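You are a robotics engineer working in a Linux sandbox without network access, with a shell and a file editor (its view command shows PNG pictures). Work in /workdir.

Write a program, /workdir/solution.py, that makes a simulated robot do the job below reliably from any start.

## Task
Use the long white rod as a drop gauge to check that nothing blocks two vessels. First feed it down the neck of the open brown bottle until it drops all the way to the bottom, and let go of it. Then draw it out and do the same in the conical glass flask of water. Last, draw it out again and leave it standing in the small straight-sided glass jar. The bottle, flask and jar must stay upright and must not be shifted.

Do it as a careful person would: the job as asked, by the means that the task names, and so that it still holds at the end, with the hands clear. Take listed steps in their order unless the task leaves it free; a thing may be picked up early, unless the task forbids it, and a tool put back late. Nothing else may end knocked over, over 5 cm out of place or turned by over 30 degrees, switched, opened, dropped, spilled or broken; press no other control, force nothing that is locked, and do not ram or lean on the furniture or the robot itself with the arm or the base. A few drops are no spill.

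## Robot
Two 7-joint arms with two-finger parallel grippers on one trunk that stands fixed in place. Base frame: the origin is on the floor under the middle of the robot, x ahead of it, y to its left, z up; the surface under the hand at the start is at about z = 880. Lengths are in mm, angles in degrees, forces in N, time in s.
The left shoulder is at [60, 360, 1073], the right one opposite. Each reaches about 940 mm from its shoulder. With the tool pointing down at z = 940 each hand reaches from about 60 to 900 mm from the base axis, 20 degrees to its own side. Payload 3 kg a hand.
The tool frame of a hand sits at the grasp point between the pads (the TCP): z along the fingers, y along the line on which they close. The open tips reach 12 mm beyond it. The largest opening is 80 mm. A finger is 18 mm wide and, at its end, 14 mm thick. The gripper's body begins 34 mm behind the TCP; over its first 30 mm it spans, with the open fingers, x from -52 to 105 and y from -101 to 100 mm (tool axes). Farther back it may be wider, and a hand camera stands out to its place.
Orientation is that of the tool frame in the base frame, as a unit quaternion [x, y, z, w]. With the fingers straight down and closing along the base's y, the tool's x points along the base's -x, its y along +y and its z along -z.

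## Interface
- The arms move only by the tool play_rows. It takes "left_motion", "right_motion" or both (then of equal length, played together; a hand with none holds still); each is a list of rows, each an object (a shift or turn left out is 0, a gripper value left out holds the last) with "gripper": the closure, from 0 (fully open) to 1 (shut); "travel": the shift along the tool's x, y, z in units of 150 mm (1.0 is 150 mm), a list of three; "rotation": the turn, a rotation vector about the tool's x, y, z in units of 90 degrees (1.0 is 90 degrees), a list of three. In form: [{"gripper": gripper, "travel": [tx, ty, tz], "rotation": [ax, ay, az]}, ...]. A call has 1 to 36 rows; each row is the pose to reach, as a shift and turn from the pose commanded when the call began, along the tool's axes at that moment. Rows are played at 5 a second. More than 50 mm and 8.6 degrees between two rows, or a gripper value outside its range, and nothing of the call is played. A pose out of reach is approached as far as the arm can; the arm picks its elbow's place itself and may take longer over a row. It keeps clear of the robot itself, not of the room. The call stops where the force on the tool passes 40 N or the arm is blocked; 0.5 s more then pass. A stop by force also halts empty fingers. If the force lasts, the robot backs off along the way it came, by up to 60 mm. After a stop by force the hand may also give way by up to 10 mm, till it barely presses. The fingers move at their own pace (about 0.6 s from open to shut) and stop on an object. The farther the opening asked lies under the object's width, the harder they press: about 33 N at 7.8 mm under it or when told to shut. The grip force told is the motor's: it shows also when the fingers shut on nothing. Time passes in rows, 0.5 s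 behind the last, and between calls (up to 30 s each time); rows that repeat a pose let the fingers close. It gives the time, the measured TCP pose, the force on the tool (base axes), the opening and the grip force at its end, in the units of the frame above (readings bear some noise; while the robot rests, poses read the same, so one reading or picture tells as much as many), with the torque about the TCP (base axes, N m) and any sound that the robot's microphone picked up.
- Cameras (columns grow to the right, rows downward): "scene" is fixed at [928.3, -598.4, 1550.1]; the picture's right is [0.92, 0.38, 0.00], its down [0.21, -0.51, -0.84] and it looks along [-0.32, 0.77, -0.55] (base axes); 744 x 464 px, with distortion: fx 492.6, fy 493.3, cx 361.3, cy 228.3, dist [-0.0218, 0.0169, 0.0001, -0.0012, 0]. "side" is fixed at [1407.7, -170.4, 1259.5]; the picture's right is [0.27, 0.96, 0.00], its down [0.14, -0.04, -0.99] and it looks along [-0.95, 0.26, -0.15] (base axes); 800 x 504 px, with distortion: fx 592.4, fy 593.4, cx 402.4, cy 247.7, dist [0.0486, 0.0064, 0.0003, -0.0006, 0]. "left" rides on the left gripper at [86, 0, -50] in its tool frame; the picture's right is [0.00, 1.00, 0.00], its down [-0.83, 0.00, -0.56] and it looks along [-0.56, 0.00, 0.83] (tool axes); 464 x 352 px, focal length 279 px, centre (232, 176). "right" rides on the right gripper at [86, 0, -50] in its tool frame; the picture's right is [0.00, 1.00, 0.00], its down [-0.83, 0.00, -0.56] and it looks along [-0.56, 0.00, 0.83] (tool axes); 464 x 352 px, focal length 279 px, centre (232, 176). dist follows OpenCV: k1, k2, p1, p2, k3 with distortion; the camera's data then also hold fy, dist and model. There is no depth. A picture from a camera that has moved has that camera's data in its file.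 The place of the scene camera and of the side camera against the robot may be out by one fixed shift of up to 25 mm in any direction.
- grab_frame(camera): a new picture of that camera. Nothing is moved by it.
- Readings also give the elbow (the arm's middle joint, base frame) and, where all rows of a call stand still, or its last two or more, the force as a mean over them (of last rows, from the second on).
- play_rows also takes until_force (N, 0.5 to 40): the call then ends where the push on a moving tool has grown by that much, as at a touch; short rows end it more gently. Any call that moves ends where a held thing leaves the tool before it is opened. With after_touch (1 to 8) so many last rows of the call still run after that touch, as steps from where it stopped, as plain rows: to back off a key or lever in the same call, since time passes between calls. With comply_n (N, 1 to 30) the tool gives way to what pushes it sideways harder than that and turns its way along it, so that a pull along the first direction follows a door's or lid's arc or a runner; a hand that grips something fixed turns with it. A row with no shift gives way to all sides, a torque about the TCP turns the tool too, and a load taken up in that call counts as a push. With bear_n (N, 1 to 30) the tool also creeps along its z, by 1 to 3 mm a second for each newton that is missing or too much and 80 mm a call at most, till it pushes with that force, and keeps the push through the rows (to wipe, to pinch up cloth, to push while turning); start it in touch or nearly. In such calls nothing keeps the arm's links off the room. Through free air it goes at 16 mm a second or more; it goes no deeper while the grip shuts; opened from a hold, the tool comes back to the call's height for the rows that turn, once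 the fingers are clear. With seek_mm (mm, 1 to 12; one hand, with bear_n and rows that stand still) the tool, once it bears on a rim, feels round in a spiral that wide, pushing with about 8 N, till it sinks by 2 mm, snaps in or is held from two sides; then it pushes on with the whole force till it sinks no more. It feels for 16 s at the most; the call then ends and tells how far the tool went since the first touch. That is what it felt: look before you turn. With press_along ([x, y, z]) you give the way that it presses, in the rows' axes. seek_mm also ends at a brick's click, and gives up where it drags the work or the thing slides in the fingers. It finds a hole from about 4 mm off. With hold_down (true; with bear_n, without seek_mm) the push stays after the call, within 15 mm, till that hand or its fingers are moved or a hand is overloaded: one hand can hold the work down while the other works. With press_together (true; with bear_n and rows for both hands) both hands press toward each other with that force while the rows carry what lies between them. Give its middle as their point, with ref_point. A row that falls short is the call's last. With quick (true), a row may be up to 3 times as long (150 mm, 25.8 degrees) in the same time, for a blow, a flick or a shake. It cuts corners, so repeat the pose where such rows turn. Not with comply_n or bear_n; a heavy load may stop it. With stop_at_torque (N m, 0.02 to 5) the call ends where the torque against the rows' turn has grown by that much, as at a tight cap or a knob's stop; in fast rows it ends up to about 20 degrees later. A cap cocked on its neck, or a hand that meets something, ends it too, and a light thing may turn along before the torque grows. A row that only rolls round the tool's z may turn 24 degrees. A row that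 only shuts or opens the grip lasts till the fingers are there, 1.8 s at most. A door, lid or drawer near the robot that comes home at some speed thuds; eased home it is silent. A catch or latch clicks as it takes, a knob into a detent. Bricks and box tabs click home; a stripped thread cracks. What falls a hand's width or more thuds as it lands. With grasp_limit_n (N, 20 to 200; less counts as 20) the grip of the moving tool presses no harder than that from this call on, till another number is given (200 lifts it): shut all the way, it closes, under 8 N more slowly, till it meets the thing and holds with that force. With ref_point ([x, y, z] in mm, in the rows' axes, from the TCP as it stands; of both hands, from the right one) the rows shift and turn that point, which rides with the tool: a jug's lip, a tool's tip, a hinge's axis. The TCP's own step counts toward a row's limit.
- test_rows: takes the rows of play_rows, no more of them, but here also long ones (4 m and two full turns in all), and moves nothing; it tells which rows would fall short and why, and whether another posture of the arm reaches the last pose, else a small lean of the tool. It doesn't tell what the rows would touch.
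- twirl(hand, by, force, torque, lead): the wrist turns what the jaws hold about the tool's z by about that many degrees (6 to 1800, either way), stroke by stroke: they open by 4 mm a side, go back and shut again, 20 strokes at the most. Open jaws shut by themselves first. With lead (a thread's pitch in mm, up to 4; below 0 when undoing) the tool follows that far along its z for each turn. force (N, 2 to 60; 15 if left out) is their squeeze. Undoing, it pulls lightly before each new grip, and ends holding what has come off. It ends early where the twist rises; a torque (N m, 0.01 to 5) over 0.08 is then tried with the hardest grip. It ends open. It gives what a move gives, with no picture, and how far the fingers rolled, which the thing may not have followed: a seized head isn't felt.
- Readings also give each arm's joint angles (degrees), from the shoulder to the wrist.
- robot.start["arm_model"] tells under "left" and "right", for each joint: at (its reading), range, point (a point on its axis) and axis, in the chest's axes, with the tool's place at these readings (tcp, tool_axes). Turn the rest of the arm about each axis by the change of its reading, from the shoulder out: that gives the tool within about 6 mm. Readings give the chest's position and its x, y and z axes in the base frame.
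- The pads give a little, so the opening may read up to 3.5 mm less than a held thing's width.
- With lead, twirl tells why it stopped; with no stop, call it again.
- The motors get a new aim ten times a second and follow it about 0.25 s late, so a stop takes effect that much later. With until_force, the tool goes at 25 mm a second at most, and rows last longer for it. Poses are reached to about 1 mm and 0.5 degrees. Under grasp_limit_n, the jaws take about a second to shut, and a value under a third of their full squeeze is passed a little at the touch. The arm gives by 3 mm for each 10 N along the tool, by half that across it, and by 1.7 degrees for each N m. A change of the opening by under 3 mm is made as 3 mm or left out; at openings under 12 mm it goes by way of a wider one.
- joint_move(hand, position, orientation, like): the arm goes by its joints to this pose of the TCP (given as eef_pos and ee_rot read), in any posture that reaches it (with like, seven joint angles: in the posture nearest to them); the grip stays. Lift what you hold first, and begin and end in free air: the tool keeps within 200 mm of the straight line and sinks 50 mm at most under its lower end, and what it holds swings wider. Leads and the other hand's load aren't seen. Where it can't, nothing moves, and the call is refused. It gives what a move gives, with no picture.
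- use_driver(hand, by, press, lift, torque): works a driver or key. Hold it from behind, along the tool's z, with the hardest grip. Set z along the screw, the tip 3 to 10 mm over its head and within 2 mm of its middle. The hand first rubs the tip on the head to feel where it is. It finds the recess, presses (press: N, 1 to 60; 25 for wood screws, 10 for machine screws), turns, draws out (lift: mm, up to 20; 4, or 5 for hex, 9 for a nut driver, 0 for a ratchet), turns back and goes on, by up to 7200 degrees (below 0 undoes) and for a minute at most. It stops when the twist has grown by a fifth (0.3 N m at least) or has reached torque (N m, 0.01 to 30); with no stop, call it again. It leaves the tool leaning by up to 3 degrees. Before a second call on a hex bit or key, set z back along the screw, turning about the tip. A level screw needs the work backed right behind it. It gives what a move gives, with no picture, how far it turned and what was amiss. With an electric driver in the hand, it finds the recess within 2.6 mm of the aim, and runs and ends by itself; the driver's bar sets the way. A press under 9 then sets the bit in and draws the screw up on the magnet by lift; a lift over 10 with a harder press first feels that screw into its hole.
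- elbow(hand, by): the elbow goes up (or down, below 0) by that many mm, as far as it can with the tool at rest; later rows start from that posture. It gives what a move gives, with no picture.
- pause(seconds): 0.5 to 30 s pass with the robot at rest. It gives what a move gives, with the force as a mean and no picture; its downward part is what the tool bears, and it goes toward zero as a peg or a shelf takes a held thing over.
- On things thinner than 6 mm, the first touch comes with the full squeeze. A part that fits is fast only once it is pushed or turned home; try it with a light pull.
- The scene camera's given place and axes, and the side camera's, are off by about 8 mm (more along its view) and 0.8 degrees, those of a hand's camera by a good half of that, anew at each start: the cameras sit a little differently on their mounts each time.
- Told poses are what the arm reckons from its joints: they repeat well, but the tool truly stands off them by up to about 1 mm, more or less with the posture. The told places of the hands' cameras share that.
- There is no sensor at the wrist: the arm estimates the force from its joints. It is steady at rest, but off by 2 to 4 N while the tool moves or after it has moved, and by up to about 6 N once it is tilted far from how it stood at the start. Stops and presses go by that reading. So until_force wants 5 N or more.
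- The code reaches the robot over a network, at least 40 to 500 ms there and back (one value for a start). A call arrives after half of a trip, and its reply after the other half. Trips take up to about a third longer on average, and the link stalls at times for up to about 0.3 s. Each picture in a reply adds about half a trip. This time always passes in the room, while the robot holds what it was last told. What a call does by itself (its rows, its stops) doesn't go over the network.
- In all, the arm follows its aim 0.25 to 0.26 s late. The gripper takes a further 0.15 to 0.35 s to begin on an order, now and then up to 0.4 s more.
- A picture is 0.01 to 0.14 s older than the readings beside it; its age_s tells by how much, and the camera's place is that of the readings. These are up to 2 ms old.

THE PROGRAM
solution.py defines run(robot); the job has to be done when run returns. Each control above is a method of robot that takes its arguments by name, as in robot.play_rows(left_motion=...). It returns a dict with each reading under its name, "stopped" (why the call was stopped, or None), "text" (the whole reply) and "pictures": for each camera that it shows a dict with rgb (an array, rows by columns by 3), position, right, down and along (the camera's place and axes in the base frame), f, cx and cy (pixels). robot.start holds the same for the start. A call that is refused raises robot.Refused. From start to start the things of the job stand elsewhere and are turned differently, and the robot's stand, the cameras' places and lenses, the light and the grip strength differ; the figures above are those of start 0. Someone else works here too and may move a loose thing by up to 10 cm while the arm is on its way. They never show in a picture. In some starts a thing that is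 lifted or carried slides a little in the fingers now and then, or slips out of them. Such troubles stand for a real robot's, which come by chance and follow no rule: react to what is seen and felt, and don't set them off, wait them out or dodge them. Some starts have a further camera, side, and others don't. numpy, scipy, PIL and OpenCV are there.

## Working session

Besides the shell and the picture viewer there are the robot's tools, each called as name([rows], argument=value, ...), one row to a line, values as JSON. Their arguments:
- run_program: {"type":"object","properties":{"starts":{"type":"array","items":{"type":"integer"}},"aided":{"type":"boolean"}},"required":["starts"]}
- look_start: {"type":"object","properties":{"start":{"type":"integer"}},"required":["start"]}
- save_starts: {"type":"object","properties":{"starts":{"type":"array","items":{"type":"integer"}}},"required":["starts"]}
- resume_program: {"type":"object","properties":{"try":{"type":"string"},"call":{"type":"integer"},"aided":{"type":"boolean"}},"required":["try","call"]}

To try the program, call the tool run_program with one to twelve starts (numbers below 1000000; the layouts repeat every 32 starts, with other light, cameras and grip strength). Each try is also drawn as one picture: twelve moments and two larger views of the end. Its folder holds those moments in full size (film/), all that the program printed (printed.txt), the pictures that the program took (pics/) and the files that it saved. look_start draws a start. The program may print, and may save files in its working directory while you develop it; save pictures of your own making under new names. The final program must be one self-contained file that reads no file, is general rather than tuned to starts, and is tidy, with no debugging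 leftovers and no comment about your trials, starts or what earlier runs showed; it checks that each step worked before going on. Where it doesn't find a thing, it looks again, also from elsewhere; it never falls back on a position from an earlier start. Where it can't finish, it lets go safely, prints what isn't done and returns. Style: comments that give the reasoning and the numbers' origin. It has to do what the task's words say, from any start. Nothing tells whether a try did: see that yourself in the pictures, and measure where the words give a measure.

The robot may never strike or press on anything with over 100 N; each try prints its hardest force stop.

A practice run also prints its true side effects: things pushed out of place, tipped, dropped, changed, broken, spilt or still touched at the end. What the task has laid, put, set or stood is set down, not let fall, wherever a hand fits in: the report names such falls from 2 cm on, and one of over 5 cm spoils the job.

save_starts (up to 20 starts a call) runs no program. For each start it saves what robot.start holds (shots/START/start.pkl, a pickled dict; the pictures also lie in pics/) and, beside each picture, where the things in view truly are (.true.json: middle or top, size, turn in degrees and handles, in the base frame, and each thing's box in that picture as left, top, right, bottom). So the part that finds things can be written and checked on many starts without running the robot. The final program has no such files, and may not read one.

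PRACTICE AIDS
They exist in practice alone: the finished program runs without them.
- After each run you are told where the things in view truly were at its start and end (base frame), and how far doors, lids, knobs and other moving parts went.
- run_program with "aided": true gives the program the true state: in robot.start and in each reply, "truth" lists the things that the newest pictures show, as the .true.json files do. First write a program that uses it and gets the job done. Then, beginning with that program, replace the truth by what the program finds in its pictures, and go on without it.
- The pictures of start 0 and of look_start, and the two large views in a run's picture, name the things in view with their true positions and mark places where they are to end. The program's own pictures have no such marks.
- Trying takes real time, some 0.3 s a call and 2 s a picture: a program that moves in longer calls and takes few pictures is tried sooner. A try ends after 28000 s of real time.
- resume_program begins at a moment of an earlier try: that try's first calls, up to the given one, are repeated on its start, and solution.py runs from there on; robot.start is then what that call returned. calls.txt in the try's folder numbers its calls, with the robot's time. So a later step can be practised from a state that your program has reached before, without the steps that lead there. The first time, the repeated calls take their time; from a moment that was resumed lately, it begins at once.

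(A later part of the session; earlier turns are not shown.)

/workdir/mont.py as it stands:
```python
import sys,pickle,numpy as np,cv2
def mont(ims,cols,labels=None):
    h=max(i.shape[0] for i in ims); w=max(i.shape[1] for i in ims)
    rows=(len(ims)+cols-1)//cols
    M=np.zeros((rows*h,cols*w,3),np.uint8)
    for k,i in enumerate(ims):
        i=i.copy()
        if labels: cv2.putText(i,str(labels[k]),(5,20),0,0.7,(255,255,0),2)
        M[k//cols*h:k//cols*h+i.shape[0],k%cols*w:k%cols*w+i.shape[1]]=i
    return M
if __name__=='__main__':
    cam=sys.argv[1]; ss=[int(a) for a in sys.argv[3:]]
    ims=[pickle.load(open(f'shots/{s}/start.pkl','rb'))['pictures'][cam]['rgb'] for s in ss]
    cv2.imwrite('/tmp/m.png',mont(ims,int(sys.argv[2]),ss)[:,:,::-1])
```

View /tmp/m.png

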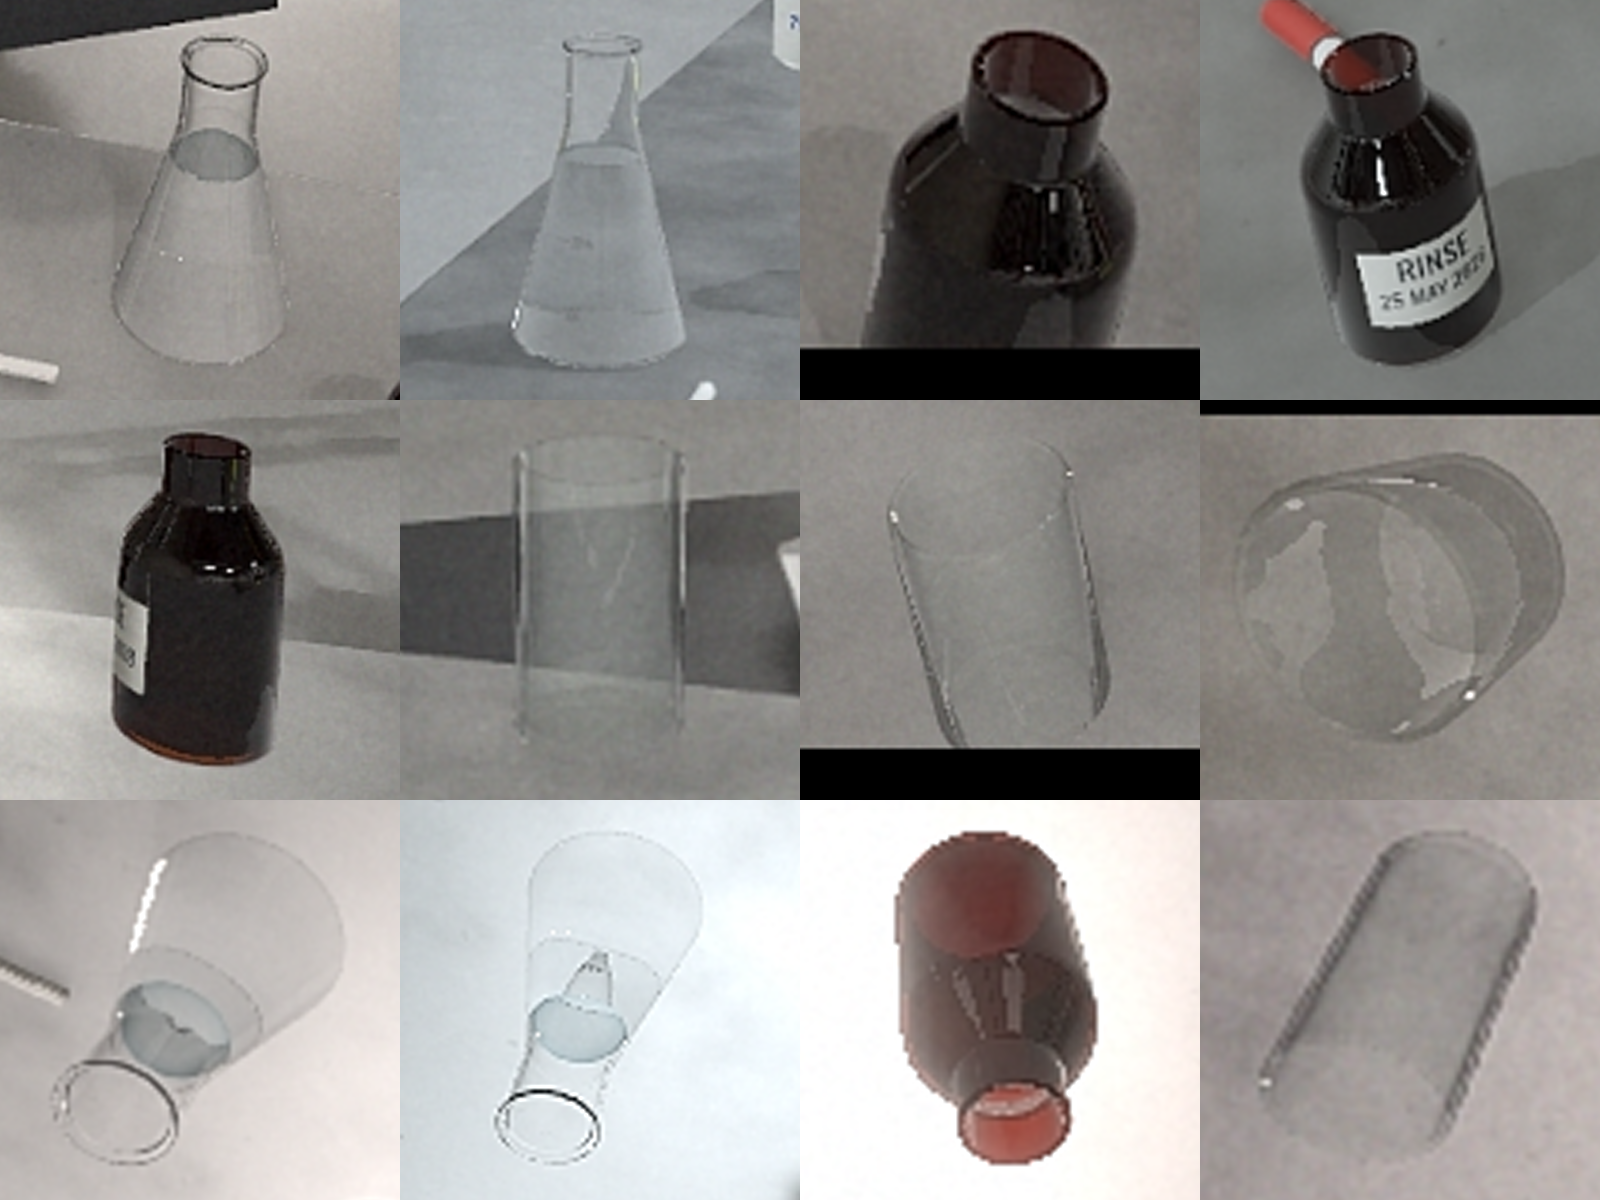

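```bash
mkdir -p /workdir/dev && cd /workdir && cat > dev/core0.py <<'E'
import numpy as np
from scipy.spatial.transform import Rotation as Rot
UP=np.array([0,0,1.])
def unit(v):
    v=np.asarray(v,float); return v/np.linalg.norm(v,axis=-1,keepdims=True)
def heading(az,el=0):
    a,e=np.radians(az),np.radians(el); return np.array([np.cos(a)*np.cos(e),np.sin(a)*np.cos(e),np.sin(e)])
def skew(a): return np.array([[0,-a[2],a[1]],[a[2],0,-a[0]],[-a[1],a[0],0]])
class Chain:
    def __init__(s,m,chest,axes):
        C=np.array(axes,float).T; c=np.array(chest,float)
        s.at=np.array(m['at']); s.lo,s.hi=np.array(m['range']).T
        s.pt=np.array(m['point'])@C.T+c; s.ax=unit(np.array(m['axis'])@C.T)
        s.p0=C@np.array(m['tcp'])+c; s.R0=Rot.from_matrix(C@np.array(m['tool_axes']).T).as_matrix()
        s.K=[skew(a) for a in s.ax]
    def links(s,q):
        q=np.atleast_2d(q); n=len(q); R=np.tile(np.eye(3),(n,1,1)); t=np.zeros((n,3)); Rs=[];ts=[]
        for i in range(7):
            a=np.radians(q[:,i]-s.at[i])[:,None,None]
            Ri=np.eye(3)+np.sin(a)*s.K[i]+(1-np.cos(a))*(s.K[i]@s.K[i])
            t=t+(R@(s.pt[i]-Ri@s.pt[i])[...,None])[...,0]; R=R@Ri; Rs.append(R); ts.append(t)
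        return np.stack(Rs,1),np.stack(ts,1)
    def fk(s,q):
        R,t=s.links(q); return R[:,6]@s.p0+t[:,6],R[:,6]@s.R0
    def ik(s,p,Rg,q,it=60):
        q=np.array(q,float)
        for k in range(it):
            R,t=s.links(q); tp=R[:,6]@s.p0+t[:,6]; tR=R[:,6]@s.R0
            ax=np.einsum('nijk,ik->nij',R,s.ax); pt=np.einsum('nijk,ik->nij',R,s.pt)+t
            J=np.concatenate([np.cross(ax,tp[:,None]-pt),300*ax],2).transpose(0,2,1)
            e=np.concatenate([p-tp,300*Rot.from_matrix(Rg@tR.transpose(0,2,1)).as_rotvec()],1)
            dq=(J.transpose(0,2,1)@np.linalg.solve(J@J.transpose(0,2,1)+100*np.eye(6),e[...,None]))[...,0]
            dq=np.degrees(dq); dq/=np.maximum(1,np.abs(dq).max(1,keepdims=True)/15)
            q=np.clip(q+dq,s.lo+3,s.hi-3)
        return q,np.linalg.norm(e,axis=1)
CAM_P=np.array([86,0,-50.]); CAM_R=np.array([[0,1,0],[-0.8271,0,-0.5622],[-0.5622,0,0.8271]]).T
def view_pose(target,az,el,dist,roll=0):
    along=heading(az,-el); right=heading(az+90); down=np.cross(along,right)
    Rc=np.stack([right,down,along],1)@Rot.from_euler('z',roll,degrees=True).as_matrix()
    R=Rc@CAM_R.T
    return np.asarray(target)-dist*along-R@CAM_P,R
E
cat > z.py <<'E'
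import pickle,numpy as np,cv2
def ray(p,u,v):
    d=p['along']+p['right']*(u-p['cx'])/p['f']+p['down']*(v-p['cy'])/p['f']; return d
def onz(p,u,v,z):
    d=ray(p,u,v); return (p['position']+d*(z-p['position'][2])/d[2]).round()
d=pickle.load(open('shots/0/start.pkl','rb')); p=d['pictures']['scene']
print('spray',onz(p,567,185,880)); 
for u,v in [(575,275),(700,308),(147,340),(720,96),(380,235)]: print(u,v,onz(p,u,v,880))
b=onz(p,567,185,880); r=ray(p,600,62); t=np.linalg.norm((b-p['position'])[:2])/np.linalg.norm(r[:2]); print(p['position']+t*r)
d=pickle.load(open('shots/8/start.pkl','rb')); p=d['pictures']['scene']
print('cart wheel',onz(p,(1093-700)*1.063,(1083-873)*1.063,0))
d=pickle.load(open('shots/3/start.pkl','rb')); p=d['pictures']['scene']
print('cart wheel',onz(p,(1818-1400)*1.063,(185)*1.063,0))
d=pickle.load(open('shots/5/start.pkl','rb')); p=d['pictures']['scene']
print('cart wheel',onz(p,(985-700)*1.063,(705-437)*1.063,0),onz(p,(862-700)*1.063,(727-437)*1.063,0))
E
python3 z.py
cat > solution.py <<'E'
import sys; sys.path.insert(0,'/workdir/dev')
from core0 import *
import pickle
def run(robot):
    S=robot.start; st=dict(S)
    ch={h:Chain(S['arm_model'][h],S['chest position'],S['chest axes']) for h in('left','right')}
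    T={t['name']:t for t in S['truth']}
    rng=np.random.default_rng(int(S['left_eef_pos'][0]*10))
    data=[]
    def go(h,p,R):
        q0=np.array([st[h+'_joint angles']])
        q,e=ch[h].ik(p[None],R[None],np.array([S[h+'_joint angles']]))
        if e[0]>1: print('no ik',h,p); return False
        try: r=robot.joint_move(hand=h,position=p.tolist(),orientation=Rot.from_matrix(R).as_quat().tolist(),like=q[0].tolist())
        except robot.Refused as ex: print('refused',ex); return False
        st.update(r); print(h,r['clock'],r['stopped'],(np.array(r[h+'_joint angles'])-q[0]).round(1),(np.array(r[h+'_eef_pos'])-p).round(1), 'fk',(ch[h].fk(np.array(r[h+'_joint angles']))[0][0]-r[h+'_eef_pos']).round(1))
        return True
    def grab(h,tag):
        r=robot.grab_frame(camera=h)
        data.append(dict(cam=h,tag=tag,pic=r['pictures'][h],p=st[h+'_eef_pos'],q=st[h+'_ee_rot'],truth=r['truth']))
    rod=np.array(T['white stirring rod']['centre'])
    for h in('left','right'):
        sh=ch[h].pt[0]; p0=np.array(S[h+'_eef_pos']); R0=Rot.from_quat(S[h+'_ee_rot']).as_matrix()
        for yaw,pitch in((0,-30),(-40,-10),(40,-10),(0,10)):
            R=Rot.from_euler('z',yaw,degrees=True).as_matrix()@Rot.from_euler('y',-pitch,degrees=True).as_matrix()@R0
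            if go(h,p0,R): grab(h,'survey')
        go(h,p0,R0)
    for h,o in(('left','right'),('right','left')):
        sg=1 if o=='left' else -1
        go(o,np.array([350,sg*380,1350.]),Rot.from_quat([0,1,0,0]).as_matrix())
        sh=ch[h].pt[0]
        for n in('lab bottle','conical flask','rod jar','white stirring rod'):
            c=np.array(T[n]['centre']); 
            near=min(ch,key=lambda k:np.linalg.norm(c-ch[k].pt[0]))
            az=np.degrees(np.arctan2(*(c-sh)[1::-1]))
            views=[(az-30,45,280),(az+30,45,280),(az,65,260)] if near==h else [(az,35,380)]
            for a,e,d in views:
                p,R=view_pose(c+[0,0,20],a+rng.uniform(-8,8),e+rng.uniform(-5,5),d)
                if p[2]>1085 and go(h,p,R): grab(h,n)
        go(h,np.array([450,-sg*300,1300.]),Rot.from_quat([0,1,0,0]).as_matrix())
    pickle.dump(dict(start=S,data=data),open('data.pkl','wb'))
E
```

```text
spray [995. 777. 880.]
575 275 [1036.  350.  880.]
700 308 [1270.  335.  880.]
147 340 [ 317. -154.  880.]
720 96 [1540. 1850.  880.]
380 235 [591. 333. 880.]
[ 997.66552667  776.86814611 1224.54576018]
cart wheel [  58. 1204.    0.]
cart wheel [  55. 1184.    0.]
cart wheel [ 550. 1094.    0.] [  39. 1096.    0.]
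```

run_program(starts=[0,7,18,25], aided=true)

```text
start 0: the program ran to its end; ended at 62 s after 46 calls; force stops 0; side effects: none; picture: runs/004_start0/film.png
truly, at the start (base frame, mm): white stirring rod middle [670.0, 103.0, 884.0], turned -30.0 degrees; lab bottle middle [730.0, 310.0, 948.0], turned -31.0 degrees; conical flask middle [905.0, -135.0, 952.0], turned 97.0 degrees; rod jar middle [494.0, 37.0, 935.0], turned 158.0 degrees
truly, at the end (base frame, mm): white stirring rod middle [670.0, 103.0, 884.0], turned -30.0 degrees; lab bottle middle [730.0, 310.0, 948.0], turned -31.0 degrees; conical flask middle [905.0, -135.0, 952.0], turned 97.0 degrees; rod jar middle [494.0, 37.0, 935.0], turned 158.0 degrees
left 1.8 None [-0.1 -0.3  0.1  0.3  0.  -0.3  0.1] [0.1 0.1 0.2] fk [-0.2  0.3  0.2]
left 3.9 None [-2.6  0.2  2.5 -0.3 -0.1  0.3 -0.2] [0.2 0.3 0. ] fk [0.1 0.4 0.2]
left 6.9 None [-1.1  0.2  1.1 -0.2  0.2  0.3  0.1] [-0.1  0.3 -0.5] fk [ 0.  -0.7  0.2]
left 9.0 None [-0.8 -0.   0.8 -0.   0.2 -0.1 -0.1] [ 0.2 -0.2 -0.1] fk [ 0.1 -0.8  0.4]
left 10.5 None [-0.8 -0.   0.9 -0.1 -0.1  0.1 -0. ] [-0.2 -0.1  0.5] fk [ 0.  -1.  -0.1]
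right 12.5 None [-0.3 -0.2  0.4  0.3 -0.1 -0.2 -0. ] [-0.1 -0.2  0.8] fk [-0.2 -0.3 -0. ]
right 14.7 None [ 2.5  0.1 -2.7 -0.1  0.3  0.2  0.1] [ 0.2  0.1 -0.1] fk [-0.1 -0.9 -0.3]
right 17.6 None [ 1.  -0.  -1.1 -0.1  0.2 -0.  -0.2] [ 0.2  0.3 -0.1] fk [ 0.  -0.4  0.7]
right 19.8 None [ 0.8 -0.1 -0.8  0.  -0.2  0.   0.2] [-0.2 -0.3 -0.2] fk [-0.2 -0.6  0.8]
right 21.4 None [ 0.9 -0.1 -0.7  0.1 -0.3 -0.1  0.1] [0.1 0.2 0.6] fk [-0.6  0.3 -0.3]
right 23.5 None [ 0.9 -0.2 -0.4  0.1 -0.5 -0.1  0.3] [-0.2  0.2  0.2] fk [-0.4 -0.2  0.3]
left 25.5 None [-1.7 -0.   1.7 -0.1  0.2  0.2  0.1] [-0.4  0.3  0.3] fk [ 0.1 -1.   0.1]
left 28.8 None [ 3.8 -0.  -3.7  0.2 -0.2 -0.2  0.3] [-0.2 -0.7 -0.4] fk [-0.1 -0.2 -0.5]
left 31.3 None [-0.4  0.2  0.5 -0.4 -0.2  0.4 -0.1] [0.4 0.2 0.2] fk [-0.3  0.2  0.4]
left 33.5 None [ 0.8  0.1 -0.9 -0.3  0.3  0.4 -0.3] [ 0.  -0.1  0.3] fk [-0.1  0.   0. ]
left 36.4 None [ 1.7 -0.  -1.5  0.2 -0.7 -0.5  0.5] [-0.4 -0.3 -0.4] fk [ 0.3 -0.6  0.2]
left 39.2 None [-1.4 -0.3  1.2  0.   0.7  0.1 -0.4] [-0.1  0.4 -0. ] fk [0.1 0.3 0.3]
left 41.3 None [-3.2 -0.   3.3  0.1 -0.1 -0.2 -0.1] [ 0.2 -0.  -0.2] fk [-0.1  0.  -0.3]
left 44.1 None [ 0.1 -0.   0.   0.1 -0.1 -0.1 -0.1] [ 0.  -0.7 -0.9] fk [-0.   0.2  0. ]
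left 45.4 None [-0.  -0.1  0.1  0.2 -0.  -0.2  0.2] [ 0.4  0.  -0.4] fk [-0.1 -0.4 -0.3]
right 48.0 None [ 0.2 -0.1 -0.3  0.  -0.1  0.1  0.1] [-0.1 -0.2 -0. ] fk [ 0.1 -0.3  0.1]
right 50.1 None [ 0.7 -0.2 -1.3  0.1  1.1  0.1 -0.3] [-0.4 -0.5  0.2] fk [-0.2 -0.5 -0.3]
right 52.9 None [ 0.2 -0.2 -0.5  0.4  0.6 -0.2 -0.1] [-0.2 -0.2 -0.2] fk [-0.1  0.  -0.5]
no ik right [ 868.42634807 -145.57643205 1143.46993495]
right 57.2 None [-0.6  0.   0.5 -0.2  0.5  0.2 -0.3] [0.3 0.1 0.3] fk [ 0.  -0.1  0.2]
right 59.4 None [-0.3  0.   0.3 -0.2 -0.3  0.5  0.2] [-0.1  0.2  0. ] fk [ 0.1 -0.8 -0.1]
right 62.2 None [-0.1 -0.1 -0.   0.1  0.1  0.  -0.1] [ 0.1 -0.7  0.2] fk [-0.4  0.1 -0.3]

start 7: the program ran to its end; ended at 59 s after 48 calls; force stops 0; side effects: none; picture: runs/004_start7/film.png
truly, at the start (base frame, mm): white stirring rod middle [620.0, 53.0, 884.0], turned -30.0 degrees; lab bottle middle [717.0, 233.0, 948.0], turned 165.0 degrees; conical flask middle [695.0, -212.0, 952.0], turned 1.0 degrees; rod jar middle [592.0, -261.0, 935.0], turned 9.0 degrees
truly, at the end (base frame, mm): white stirring rod middle [620.0, 53.0, 884.0], turned -30.0 degrees; lab bottle middle [717.0, 233.0, 948.0], turned 165.0 degrees; conical flask middle [695.0, -212.0, 952.0], turned 1.0 degrees; rod jar middle [592.0, -261.0, 935.0], turned 9.0 degrees
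left 1.7 None [-0.4 -0.   0.5  0.2 -0.2 -0.   0.2] [ 0.1  0.5 -0.6] fk [-0.4 -0.3  0.1]
left 3.6 None [-2.8 -0.   2.8  0.1 -0.1 -0.  -0.2] [ 0.4  0.2 -0.5] fk [-0.5 -0.2  0.4]
left 6.4 None [-1.6 -0.1  1.4  0.1  0.2 -0.1 -0.2] [ 0.   0.8 -0.2] fk [0.3 0.3 0.4]
left 8.2 None [-1.3 -0.   1.2 -0.1  0.2  0.1 -0.1] [ 0.   0.1 -0.4] fk [ 0.1 -0.1  0.4]
left 9.5 None [-1.3 -0.1  1.2  0.3  0.1 -0.2 -0.2] [-0.3  0.  -0.5] fk [-0.1 -0.1 -0.5]
right 11.2 None [-0.3 -0.3  0.2  0.4  0.1 -0.3  0.1] [-0.1 -0.5  0.5] fk [-0.2 -0.6 -0.1]
right 13.1 None [ 2.5  0.1 -2.3 -0.1 -0.3  0.1  0.5] [-0.4 -0.2  0.2] fk [ 0.2 -0.  -0. ]
right 15.9 None [ 0.8  0.1 -0.8 -0.1  0.   0.3 -0.1] [-0.4  0.2  0.2] fk [-0.3 -0.1 -0.3]
right 17.8 None [ 0.6 -0.1 -0.6  0.1  0.   0.   0.4] [-0.3 -0.4  0.2] fk [-0.2 -0.  -0. ]
right 19.1 None [ 0.6 -0.1 -0.5  0.2 -0.1 -0.2  0.3] [ 0.3  0.  -0.4] fk [-0.5 -0.2 -0.4]
right 20.8 None [ 0.5 -0.3 -0.2  0.2 -0.3 -0.   0.1] [-0.7 -0.3  0. ] fk [-0.4  0.3 -0.4]
left 23.2 None [-3.7 -0.   3.7  0.1  0.  -0.  -0.1] [-0.4  0.3 -0.4] fk [-0.3 -0.2 -0.3]
left 26.4 None [ 0.6 -0.  -0.5  0.1 -0.1 -0.2  0. ] [ 0.3 -0.4 -0.3] fk [-0.4 -0.4 -0.1]
left 28.7 None [-0.   0.1 -0.  -0.1  0.2  0.2 -0.1] [-0.4 -0.2 -0.5] fk [-0.1  0.2 -0.1]
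left 30.8 None [ 1.5  0.  -1.5 -0.2  0.1  0.5  0.1] [-0.4  0.2  0.9] fk [-0.7 -0.5 -0.8]
left 32.3 None [-1.3 -0.1  1.3  0.2  0.5 -0.2 -0.3] [-0.   0.1  0.1] fk [-0.5 -0.  -0.5]
left 34.9 None [-0.2 -0.1  0.1  0.2  0.  -0.1 -0.3] [-0.1  0.7 -0.3] fk [-0.3 -0.2 -0.3]
left 36.8 None [-1.3  0.3  0.8 -0.1  0.4 -0.  -0.4] [ 1.  -0.1 -0.2] fk [-0.1 -0.7  0.3]
right 39.1 None [-0.5  0.1  0.6 -0.3 -0.6  0.6  0.6] [-0.   0.2  0.3] fk [-0.1 -0.4  0.2]
right 41.0 None [ 1.9 -0.  -2.  -0.  -0.   0.1  0. ] [-0.1 -1.1  0.1] fk [ 0.3 -0.7  0.2]
right 43.9 None [-2.1  0.   1.9 -0.   0.4  0.  -0.2] [ 0.4 -0.   0.2] fk [-0.3 -0.5 -0.6]
right 46.1 None [ 2.3 -0.3 -3.1  0.4  1.2 -0.2 -0.6] [-0.1 -0.3 -0.2] fk [-0.6 -0.6 -0. ]
right 48.9 None [-0.2 -0.   0.1  0.1  0.2 -0.1 -0. ] [ 0.4 -0.7 -0.4] fk [-0.4  0.4  0.1]
right 52.0 None [ 0.2 -0.3 -0.1  0.4  0.  -0.4  0.1] [-0.4  0.3 -0.2] fk [-0.4  0.7 -0.3]
right 54.1 None [ 3.3 -0.2 -3.3  0.2 -0.1 -0.2  0.4] [ 0.  -0.2  0.2] fk [-0.4  0.   0. ]
right 56.4 None [ 0.  -0.2 -0.   0.1 -0.1  0.1  0.2] [-0.1 -0.1  0.4] fk [-0.3 -0.6 -0.2]
right 58.9 None [ 0.5 -0.2 -0.3  0.2 -0.2 -0.1  0.4] [-0.8 -0.6  0.1] fk [-0.1  0.5  0. ]

start 18: the program ran to its end; ended at 56 s after 44 calls; force stops 0; side effects: none; picture: runs/004_start18/film.png
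truly, at the start (base frame, mm): white stirring rod middle [365.0, 512.0, 884.0], turned 15.0 degrees; lab bottle middle [614.0, 865.0, 948.0], turned 34.0 degrees; conical flask middle [687.0, 622.0, 952.0], turned 2.0 degrees; rod jar middle [308.0, 313.0, 935.0], turned -49.0 degrees
truly, at the end (base frame, mm): white stirring rod middle [365.0, 512.0, 884.0], turned 15.0 degrees; lab bottle middle [614.0, 865.0, 948.0], turned 34.0 degrees; conical flask middle [687.0, 622.0, 952.0], turned 2.0 degrees; rod jar middle [308.0, 313.0, 935.0], turned -49.0 degrees
left 1.4 None [-0.1 -0.1  0.2  0.2 -0.2 -0.2 -0. ] [ 0.   0.5 -0.4] fk [-0.1 -0.  -0.4]
left 3.2 None [ 0.2 -0.1 -0.1  0.  -0.1  0.   0. ] [-0.7 -0.4  0.1] fk [0.4 0.2 0.2]
left 5.8 None [ 0.6 -0.2 -0.3  0.1 -0.2 -0.2  0.4] [-0.1  0.2  0.3] fk [-0.  -0.6 -0.2]
left 7.5 None [ 0.5  0.  -0.1  0.  -0.4 -0.   0.3] [ 0.2 -0.4  0. ] fk [ 0.1 -0.1 -0.2]
left 8.8 None [ 0.4 -0.  -0.2 -0.1 -0.1  0.3  0.2] [-0.5 -0.3  0.1] fk [-0.2 -0.2  0.3]
right 10.3 None [-1.4 -0.2  1.8  0.3 -0.3 -0.3 -0. ] [-0.5 -0.2  0.7] fk [ 0.5  0.1 -0.4]
right 12.2 None [ 1.2  0.  -1.   0.1 -0.1 -0.1  0.2] [-0.5  0.1  0.3] fk [ 0.4  0.6 -0.6]
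right 15.1 None [-1.  -0.1  1.2 -0.  -0.2 -0.1 -0.1] [-0.2  0.1  0.8] fk [-0.1  0.2  0. ]
right 17.1 None [-1.5  0.   1.2 -0.2  0.3  0.1 -0.4] [ 0.  -0.3  0.2] fk [0.4 0.  0.6]
right 18.3 None [-1.4 -0.1  1.2  0.2  0.3 -0.2 -0.2] [-0.1 -0.2  0.3] fk [ 0.1  0.1 -0.2]
right 20.4 None [-2.3  0.3  1.   0.2  0.9 -0.5 -1. ] [-0.2 -0.2  0. ] fk [ 0.2 -0.2 -0.4]
left 23.2 None [-1.7 -0.2  1.9 -0.2 -0.6  0.1  0.3] [-0.   0.8 -0.2] fk [-0.  -0.1 -0.3]
left 25.9 None [ 0.7 -0.1 -0.8  0.2  0.2 -0.3 -0. ] [ 0.2 -0.3  0. ] fk [-0.2  0.   0.1]
left 28.2 None [-0.7 -0.5  1.7  0.4 -1.2 -0.5  0.2] [ 0.2  0.  -0.2] fk [-0.2 -0.   0.8]
left 30.8 None [-5.7 -0.2  5.9  0.3 -0.2 -0.4  0.4] [-0.3 -0.3 -0.3] fk [ 0.3 -0.5  0.5]
left 33.4 None [ 10.8  -0.2 -10.7   0.2  -0.4  -0.4   0.3] [0.2 0.  0.4] fk [ 0.1 -0.1 -0.1]
left 35.9 None [-1.9 -0.4  3.2  0.1 -1.7 -0.2  0.8] [-0.1 -0.3  0.4] fk [ 0.1 -0.1  0.2]
left 40.2 None [-0.3  0.1  0.1  0.   0.1 -0.1 -0. ] [0.2 0.5 0.2] fk [ 0.1 -0.2 -0.1]
left 42.6 None [ 0.9 -0.1 -0.2  0.1 -0.4 -0.3  0.6] [-0.3 -0.3 -0.2] fk [ 0.1 -0.1  0.1]
left 44.4 None [ 0.4  0.3 -0.4 -0.2 -0.3  0.1  0. ] [0.5 0.5 0.5] fk [0.2 0.1 0. ]
left 46.6 None [-0.8  0.1  0.5 -0.1  0.2  0.1 -0.5] [0.3 0.  0.4] fk [ 0.3  0.7 -0.8]
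left 48.6 None [-0.1  0.3  0.  -0.2  0.   0.  -0.2] [1.2 0.  0.2] fk [-0.   0.3 -0. ]
no ik right [ 541.87174081  651.41114939 1155.88225207]
no ik right [ 582.77572823  439.91172417 1177.19158   ]
right 51.1 None [-1.3  0.   1.3 -0.1  0.6  0.2 -0.3] [ 0.   0.1 -0.5] fk [-0.5  0.2  0.3]
right 53.3 None [-0.4  0.1  0.4 -0.2 -0.2  0.3  0.2] [ 0.3 -0.2 -0.4] fk [ 0.4 -0.1  0.9]
right 55.6 None [-1.1 -0.   0.6  0.2  0.5 -0.3 -0.6] [-0.2 -0.4  0. ] fk [ 0.3 -0.1  0.1]

start 25: the program ran to its end; ended at 38 s after 32 calls; force stops 0; side effects: none; picture: runs/004_start25/film.png
truly, at the start (base frame, mm): white stirring rod middle [670.0, 3.0, 884.0], turned -30.0 degrees; lab bottle middle [924.0, 99.0, 948.0], turned 41.0 degrees; conical flask middle [918.0, -53.0, 952.0], turned 8.0 degrees; rod jar middle [804.0, 11.0, 935.0], turned -122.0 degrees
truly, at the end (base frame, mm): white stirring rod middle [670.0, 3.0, 884.0], turned -30.0 degrees; lab bottle middle [924.0, 99.0, 948.0], turned 41.0 degrees; conical flask middle [918.0, -53.0, 952.0], turned 8.0 degrees; rod jar middle [804.0, 11.0, 935.0], turned -122.0 degrees
no ik left [ 625.7  224.5 1281.9]
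left 1.7 None [-0.1  0.2  0.2 -0.3 -0.   0.2 -0. ] [ 0.1 -0.2 -0.1] fk [ 0.  -0.3  0.2]
left 4.4 None [ 0.9  0.1 -1.2  0.   0.2  0.1  0.1] [ 0.1  0.1 -0.4] fk [ 0.1  0.6 -0.5]
left 6.3 None [ 1.5  0.1 -1.4 -0.1 -0.1  0.1  0.1] [ 0.  -0.3 -0.4] fk [-0.1 -0.2  0.3]
left 7.5 None [ 1.4 -0.1 -1.5  0.1 -0.1 -0.2 -0.1] [ 0.2  0.1 -0.2] fk [ 0.2  0.4 -0.2]
right 9.2 None [-0.7 -0.1  0.6  0.2  0.  -0.1  0.1] [ 0.  -0.5 -0.1] fk [ 0.2 -0.1  0.1]
right 11.0 None [ 2.3 -0.1 -2.2  0.2 -0.3 -0.2  0.2] [-0.2 -0.3  0.1] fk [ 0.5 -0.9  0.2]
right 13.7 None [ 0.4 -0.  -0.4  0.  -0.  -0.   0.1] [-0.1  0.2 -0.1] fk [-0.   0.  -0.1]
right 15.6 None [ 0.2 -0.1 -0.2  0.2  0.  -0.   0. ] [-0.3 -0.1 -0.2] fk [-0.  -0.3 -0.7]
right 16.7 None [ 0.2 -0.2 -0.1  0.2 -0.1 -0.3 -0.1] [0.1 0.2 0. ] fk [-0.2  0.3  0.2]
right 18.6 None [-0.3 -0.2  0.2  0.3  0.  -0.3 -0.3] [-0.3 -0.5 -0.1] fk [ 0.3  0.3 -0.7]
no ik left [ 849.8034364   161.80207294 1137.15682991]
no ik left [ 817.06575408   76.42074693 1129.61221458]
no ik left [ 890.02630902  106.22836461 1140.17714886]
left 20.3 None [ 1.1  0.  -1.1 -0.1  0.   0.1  0.1] [ 0.1 -0.6 -0.3] fk [-0.5 -0.7 -0.5]
left 21.8 None [-0.6 -0.3  0.7  0.6 -0.2 -0.6  0. ] [-0.5  0.3  0. ] fk [-0.1 -0.6  0.1]
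left 24.4 None [ 0.3 -0.1 -0.7 -0.1  0.6 -0.1 -0.2] [ 0.2 -0.2  0.5] fk [0.4 0.5 0.8]
no ik left [ 772.70112813   28.24721604 1126.97193283]
left 27.2 None [-0.2  0.   0.1 -0.   0.   0.  -0.1] [ 0.3  0.5 -0.3] fk [-0.   0.1  0.4]
left 29.1 None [ 0.5  0.2 -0.3 -0.1 -0.3  0.   0.2] [ 0.8  0.6 -0.1] fk [ 0.1 -0.3 -0.2]
right 32.0 None [ 0.7 -0.3 -1.2  0.3  1.  -0.3 -0.5] [-0.2  0.1  0.7] fk [-0.1 -0.1  0.4]
no ik right [ 824.83403579  -26.99142045 1141.43116722]
no ik right [ 852.02816291 -143.38233344 1131.81869113]
no ik right [ 888.52676463  -66.57519835 1144.62234475]
right 34.4 None [-1.   0.   1.  -0.1 -0.1  0.1 -0.1] [ 0.2 -0.3  0.2] fk [ 0.3 -0.2  0.2]
right 36.0 None [-1.6 -0.3  1.6  0.2  0.6 -0.3 -0.3] [-0.2 -0.6  0. ] fk [-0.1  0.6  0.9]
right 38.0 None [-0.7 -0.2  0.5  0.3  0.3 -0.3 -0.2] [-0.3  0.   0.5] fk [-0.1  0.2 -0.4]
```

```bash
cd /workdir; cat > z.py <<'E'
import pickle,sys,cv2
from mont import mont
D=pickle.load(open(sys.argv[1]+'/data.pkl','rb'))
d=D['data']
cv2.imwrite('/tmp/m.png',mont([x['pic']['rgb'] for x in d],4,[f"{i} {x['cam'][0]} {x['tag'][:8]}" for i,x in enumerate(d)])[:,:,::-1])
E
python3 z.py runs/004_start7
```

```text
(no output)
```

View /tmp/m.png

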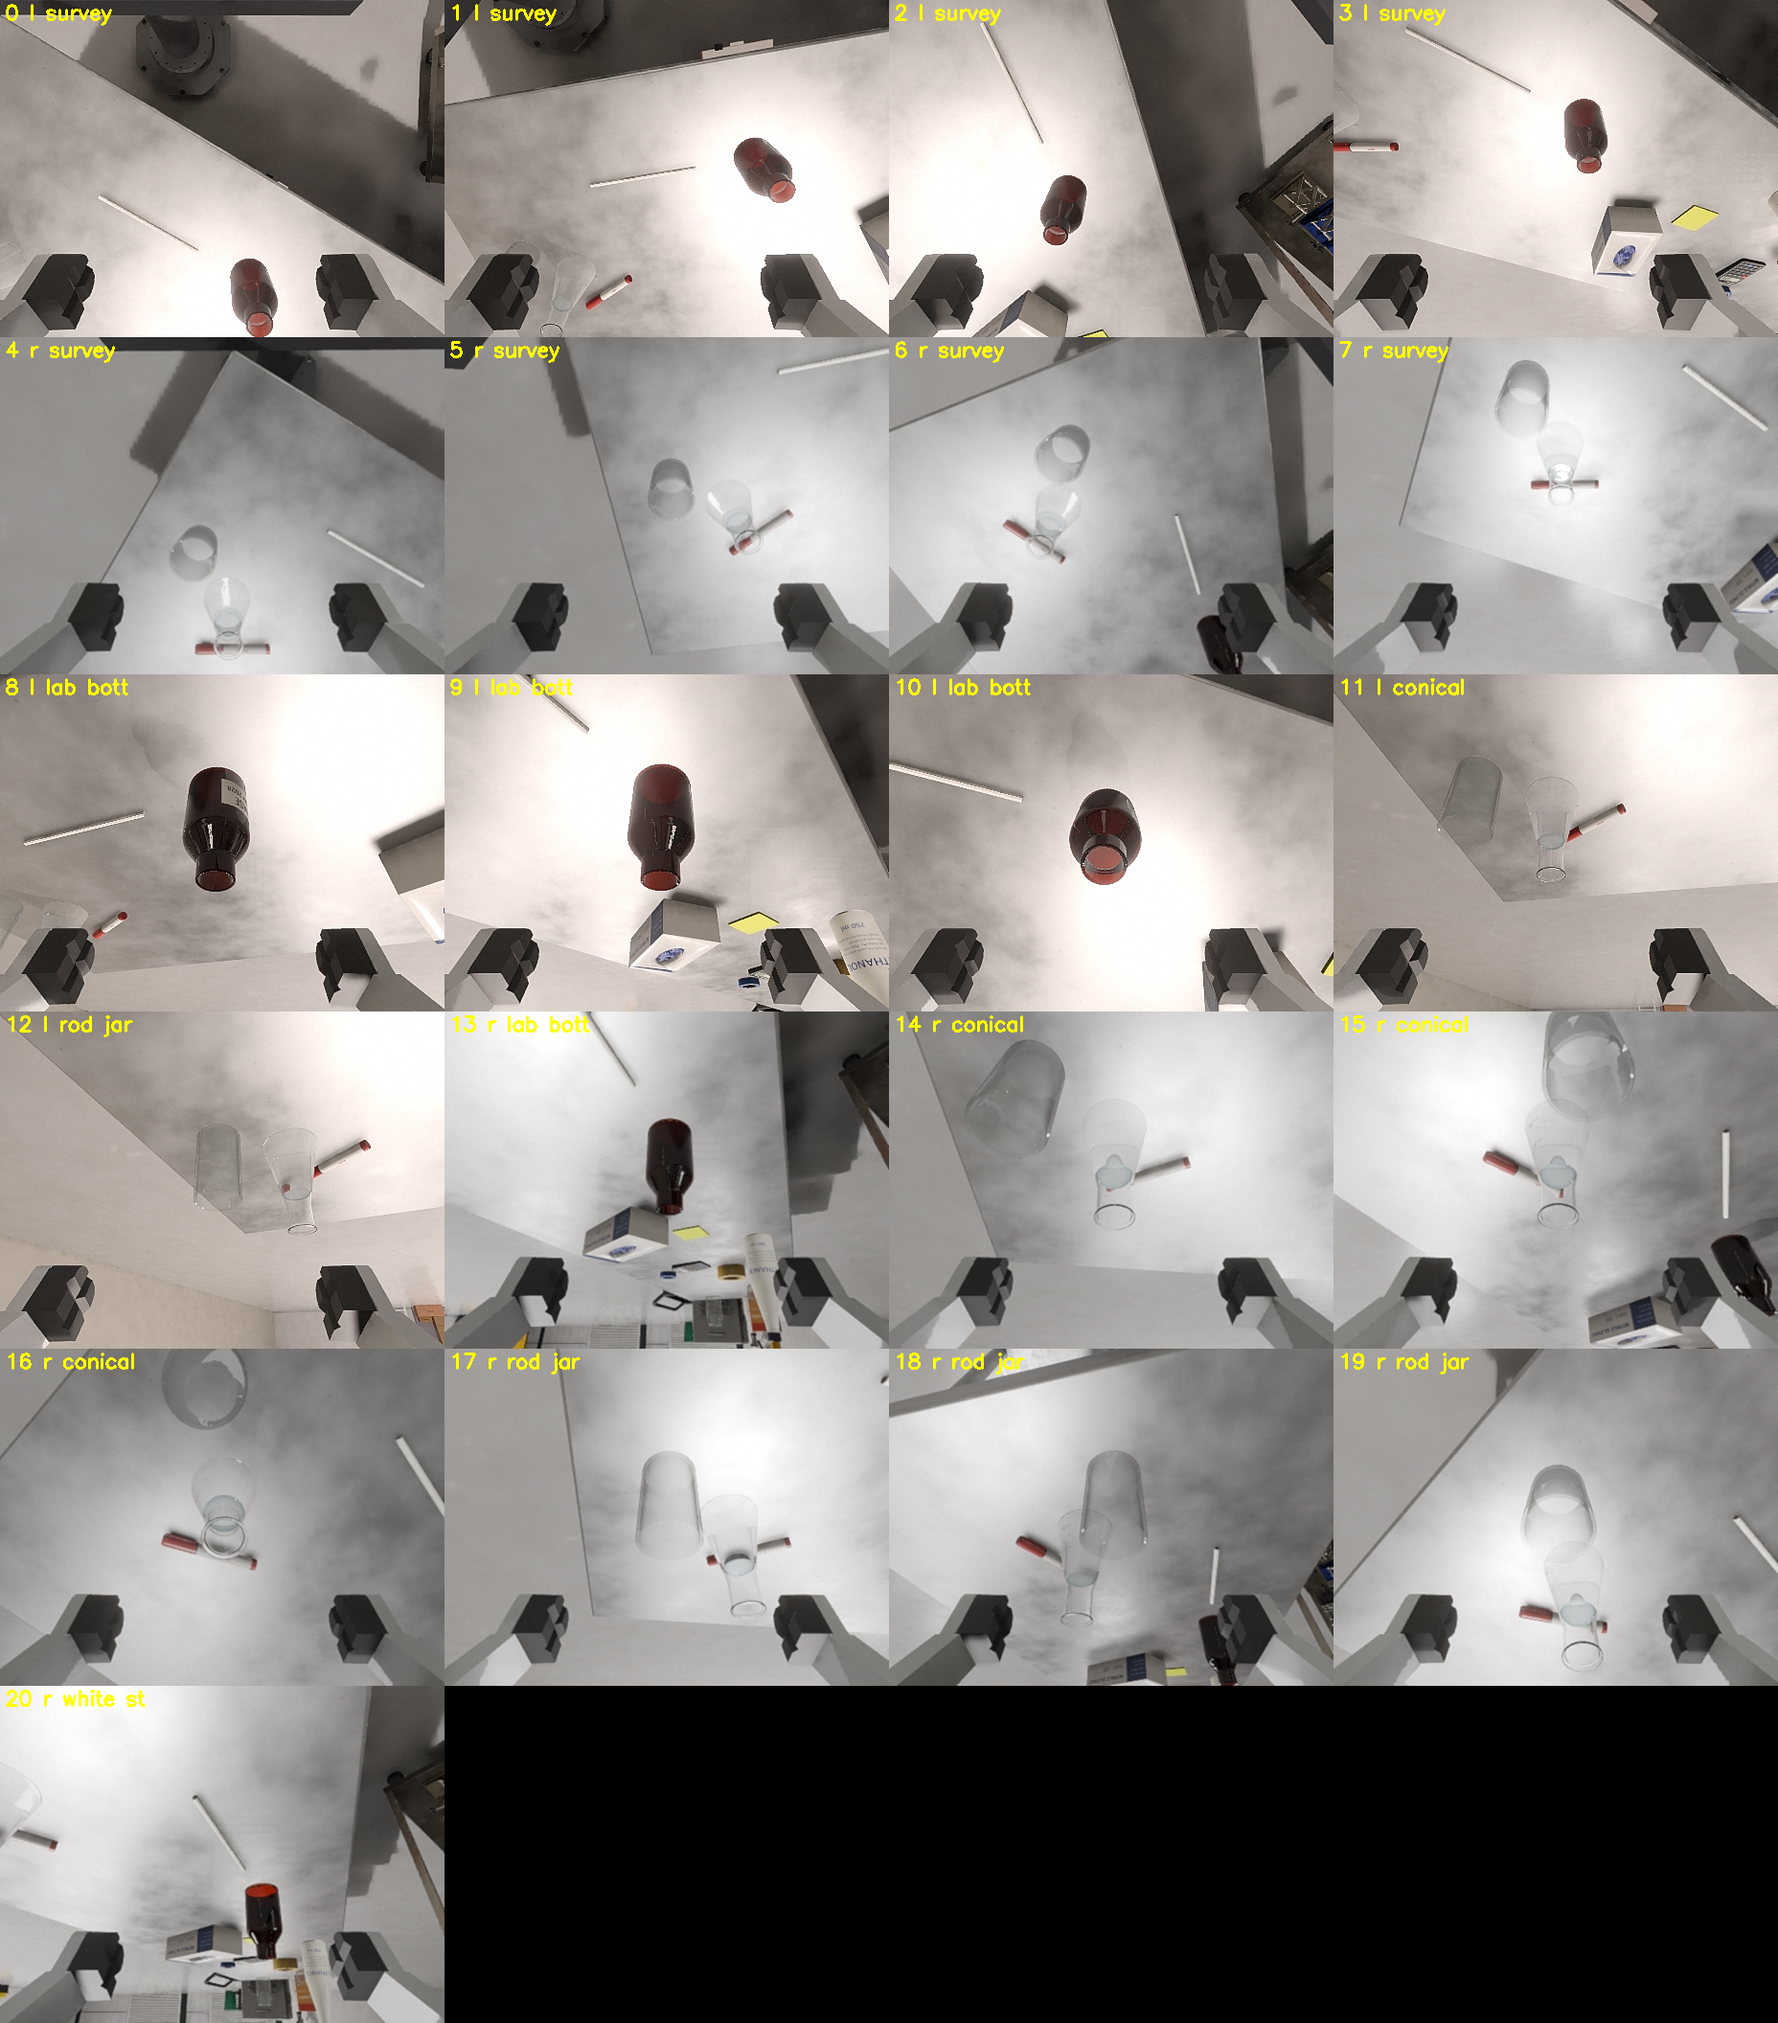

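```bash
cd /workdir; cat > solution.py <<'E'
import sys; sys.path.insert(0,'/workdir/dev')
from core0 import *
import pickle
def run(robot):
    S=robot.start; st=dict(S)
    ch={h:Chain(S['arm_model'][h],S['chest position'],S['chest axes']) for h in('left','right')}
    T={t['name']:t for t in S['truth']}
    data=[]
    def go(h,p,R):
        p=np.array(p,float)
        q,e=ch[h].ik(p[None],R[None],np.array([S[h+'_joint angles']]))
        if e[0]>1: print('no ik',h,p); return False
        try: r=robot.joint_move(hand=h,position=p.tolist(),orientation=Rot.from_matrix(R).as_quat().tolist(),like=q[0].tolist())
        except robot.Refused as ex: print('refused',ex); return False
        st.update(r)
        if r['stopped']: print(r['stopped'])
        return True
    def grab(h,tag):
        r=robot.grab_frame(camera=h)
        data.append(dict(cam=h,tag=tag,pic=r['pictures'][h],p=st[h+'_eef_pos'],q=st[h+'_ee_rot'],truth=r['truth'],st={k:v for k,v in st.items() if k.startswith(('left_','right_'))}))
    DOWN=Rot.from_quat([0,1,0,0]).as_matrix()
    for h,o in(('left','right'),('right','left')):
        sg=1 if o=='left' else -1
        go(o,np.array([350,sg*380,1350.]),DOWN)
        sh=ch[h].pt[0]
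        for n in('lab bottle','conical flask','rod jar'):
            c=np.array(T[n]['centre']); 
            near=min(ch,key=lambda k:np.linalg.norm(c-ch[k].pt[0]))
            if near!=h: continue
            az=np.degrees(np.arctan2(*(c-sh)[1::-1]))
            for a,e,d,up in [(az+30,45,280,10),(az,25,190,10),(az-30,40,190,20),(az+20,55,150,60),(az,72,150,60),(az,45,280,10)]:
                p,R=view_pose(c+[0,0,up],a,e,d)
                if p[2]>1040 and go(h,p,R): grab(h,n)
        go(h,np.array([450,-sg*300,1300.]),DOWN)
    go('left',[550,200,1250],DOWN)
    for a,e in ((90,0),(60,0),(45,10)):
        p,R=view_pose([550,200,1350],a,e,380)
        if go('right',p,R): grab('right','hand')
    go('left',[550,200,1250],Rot.from_euler('z',90,degrees=True).as_matrix()@DOWN)
    p,R=view_pose([550,200,1350],90,0,380)
    if go('right',p,R): grab('right','hand')
    pickle.dump(dict(start=S,data=data),open('data.pkl','wb'))
E
```

```text
(no output)
```

run_program(starts=[4,26], aided=true)

```text
start 4: the program ran to its end; ended at 53 s after 42 calls; force stops 0; side effects: none; picture: runs/005_start4/film.png
truly, at the start (base frame, mm): white stirring rod middle [570.0, 53.0, 884.0], turned -30.0 degrees; lab bottle middle [655.0, 232.0, 948.0], turned -16.0 degrees; conical flask middle [810.0, -104.0, 952.0], turned -2.0 degrees; rod jar middle [398.0, -221.0, 935.0], turned 163.0 degrees; marker pen middle [734.0, -203.0, 889.0], turned -90.0 degrees
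truly, at the end (base frame, mm): white stirring rod middle [570.0, 53.0, 884.0], turned -30.0 degrees; lab bottle middle [655.0, 232.0, 948.0], turned -16.0 degrees; conical flask middle [810.0, -104.0, 952.0], turned -2.0 degrees; rod jar middle [398.0, -221.0, 935.0], turned 163.0 degrees
no ik right [ 810.51097874 -103.58835726 1086.06703027]
no ik right [ 831.08692427  -96.79891203 1082.63881   ]

start 26: the program ran to its end; ended at 52 s after 40 calls; force stops 0; side effects: none; picture: runs/005_start26/film.png
truly, at the start (base frame, mm): white stirring rod middle [520.0, 53.0, 884.0], turned -30.0 degrees; lab bottle middle [772.0, 291.0, 948.0], turned 139.0 degrees; conical flask middle [813.0, -76.0, 952.0], turned 15.0 degrees; rod jar middle [533.0, -293.0, 935.0], turned 49.0 degrees; marker pen middle [684.0, -203.0, 889.0], turned -90.0 degrees
truly, at the end (base frame, mm): white stirring rod middle [520.0, 53.0, 884.0], turned -30.0 degrees; lab bottle middle [772.0, 291.0, 948.0], turned 139.0 degrees; conical flask middle [813.0, -76.0, 952.0], turned 15.0 degrees; rod jar middle [533.0, -293.0, 935.0], turned 49.0 degrees
truly, parts that move: yellow spray bottle trigger turns from 0 (shut) to 20 (open) degrees: -0 at the start, -0 to -0 on the way, -0 at the end
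no ik left [ 794.17836374  288.84727499 1078.63881   ]
no ik right [ 813.49775615  -75.57246306 1086.06703027]
no ik right [ 833.8495839   -68.13813671 1082.63881   ]
```

```bash
cd /workdir; cat > z2.py <<'E'
import pickle,sys,cv2,numpy as np
from mont import mont
D=pickle.load(open('runs/005_start4/data.pkl','rb'))
d=D['data']
print([(i,x['tag']) for i,x in enumerate(d)])
sel=[1,3,7,9,11,13]
ims=[cv2.resize(d[i]['pic']['rgb'][30:330,110:355][::-1,::-1],None,fx=2.2,fy=2.2,interpolation=cv2.INTER_CUBIC) for i in sel]
cv2.imwrite('/tmp/m.png',mont(ims,3,sel)[:,:,::-1])
ims=[cv2.resize(x['pic']['rgb'][::-1,::-1],None,fx=1.5,fy=1.5) for x in d if x['tag']=='hand']
cv2.imwrite('/tmp/m2.png',mont(ims,2)[:,:,::-1])
E
python3 z2.py
```

```text
[(0, 'lab bottle'), (1, 'lab bottle'), (2, 'lab bottle'), (3, 'lab bottle'), (4, 'lab bottle'), (5, 'conical flask'), (6, 'conical flask'), (7, 'conical flask'), (8, 'conical flask'), (9, 'rod jar'), (10, 'rod jar'), (11, 'rod jar'), (12, 'rod jar'), (13, 'rod jar'), (14, 'hand'), (15, 'hand'), (16, 'hand'), (17, 'hand')]
```

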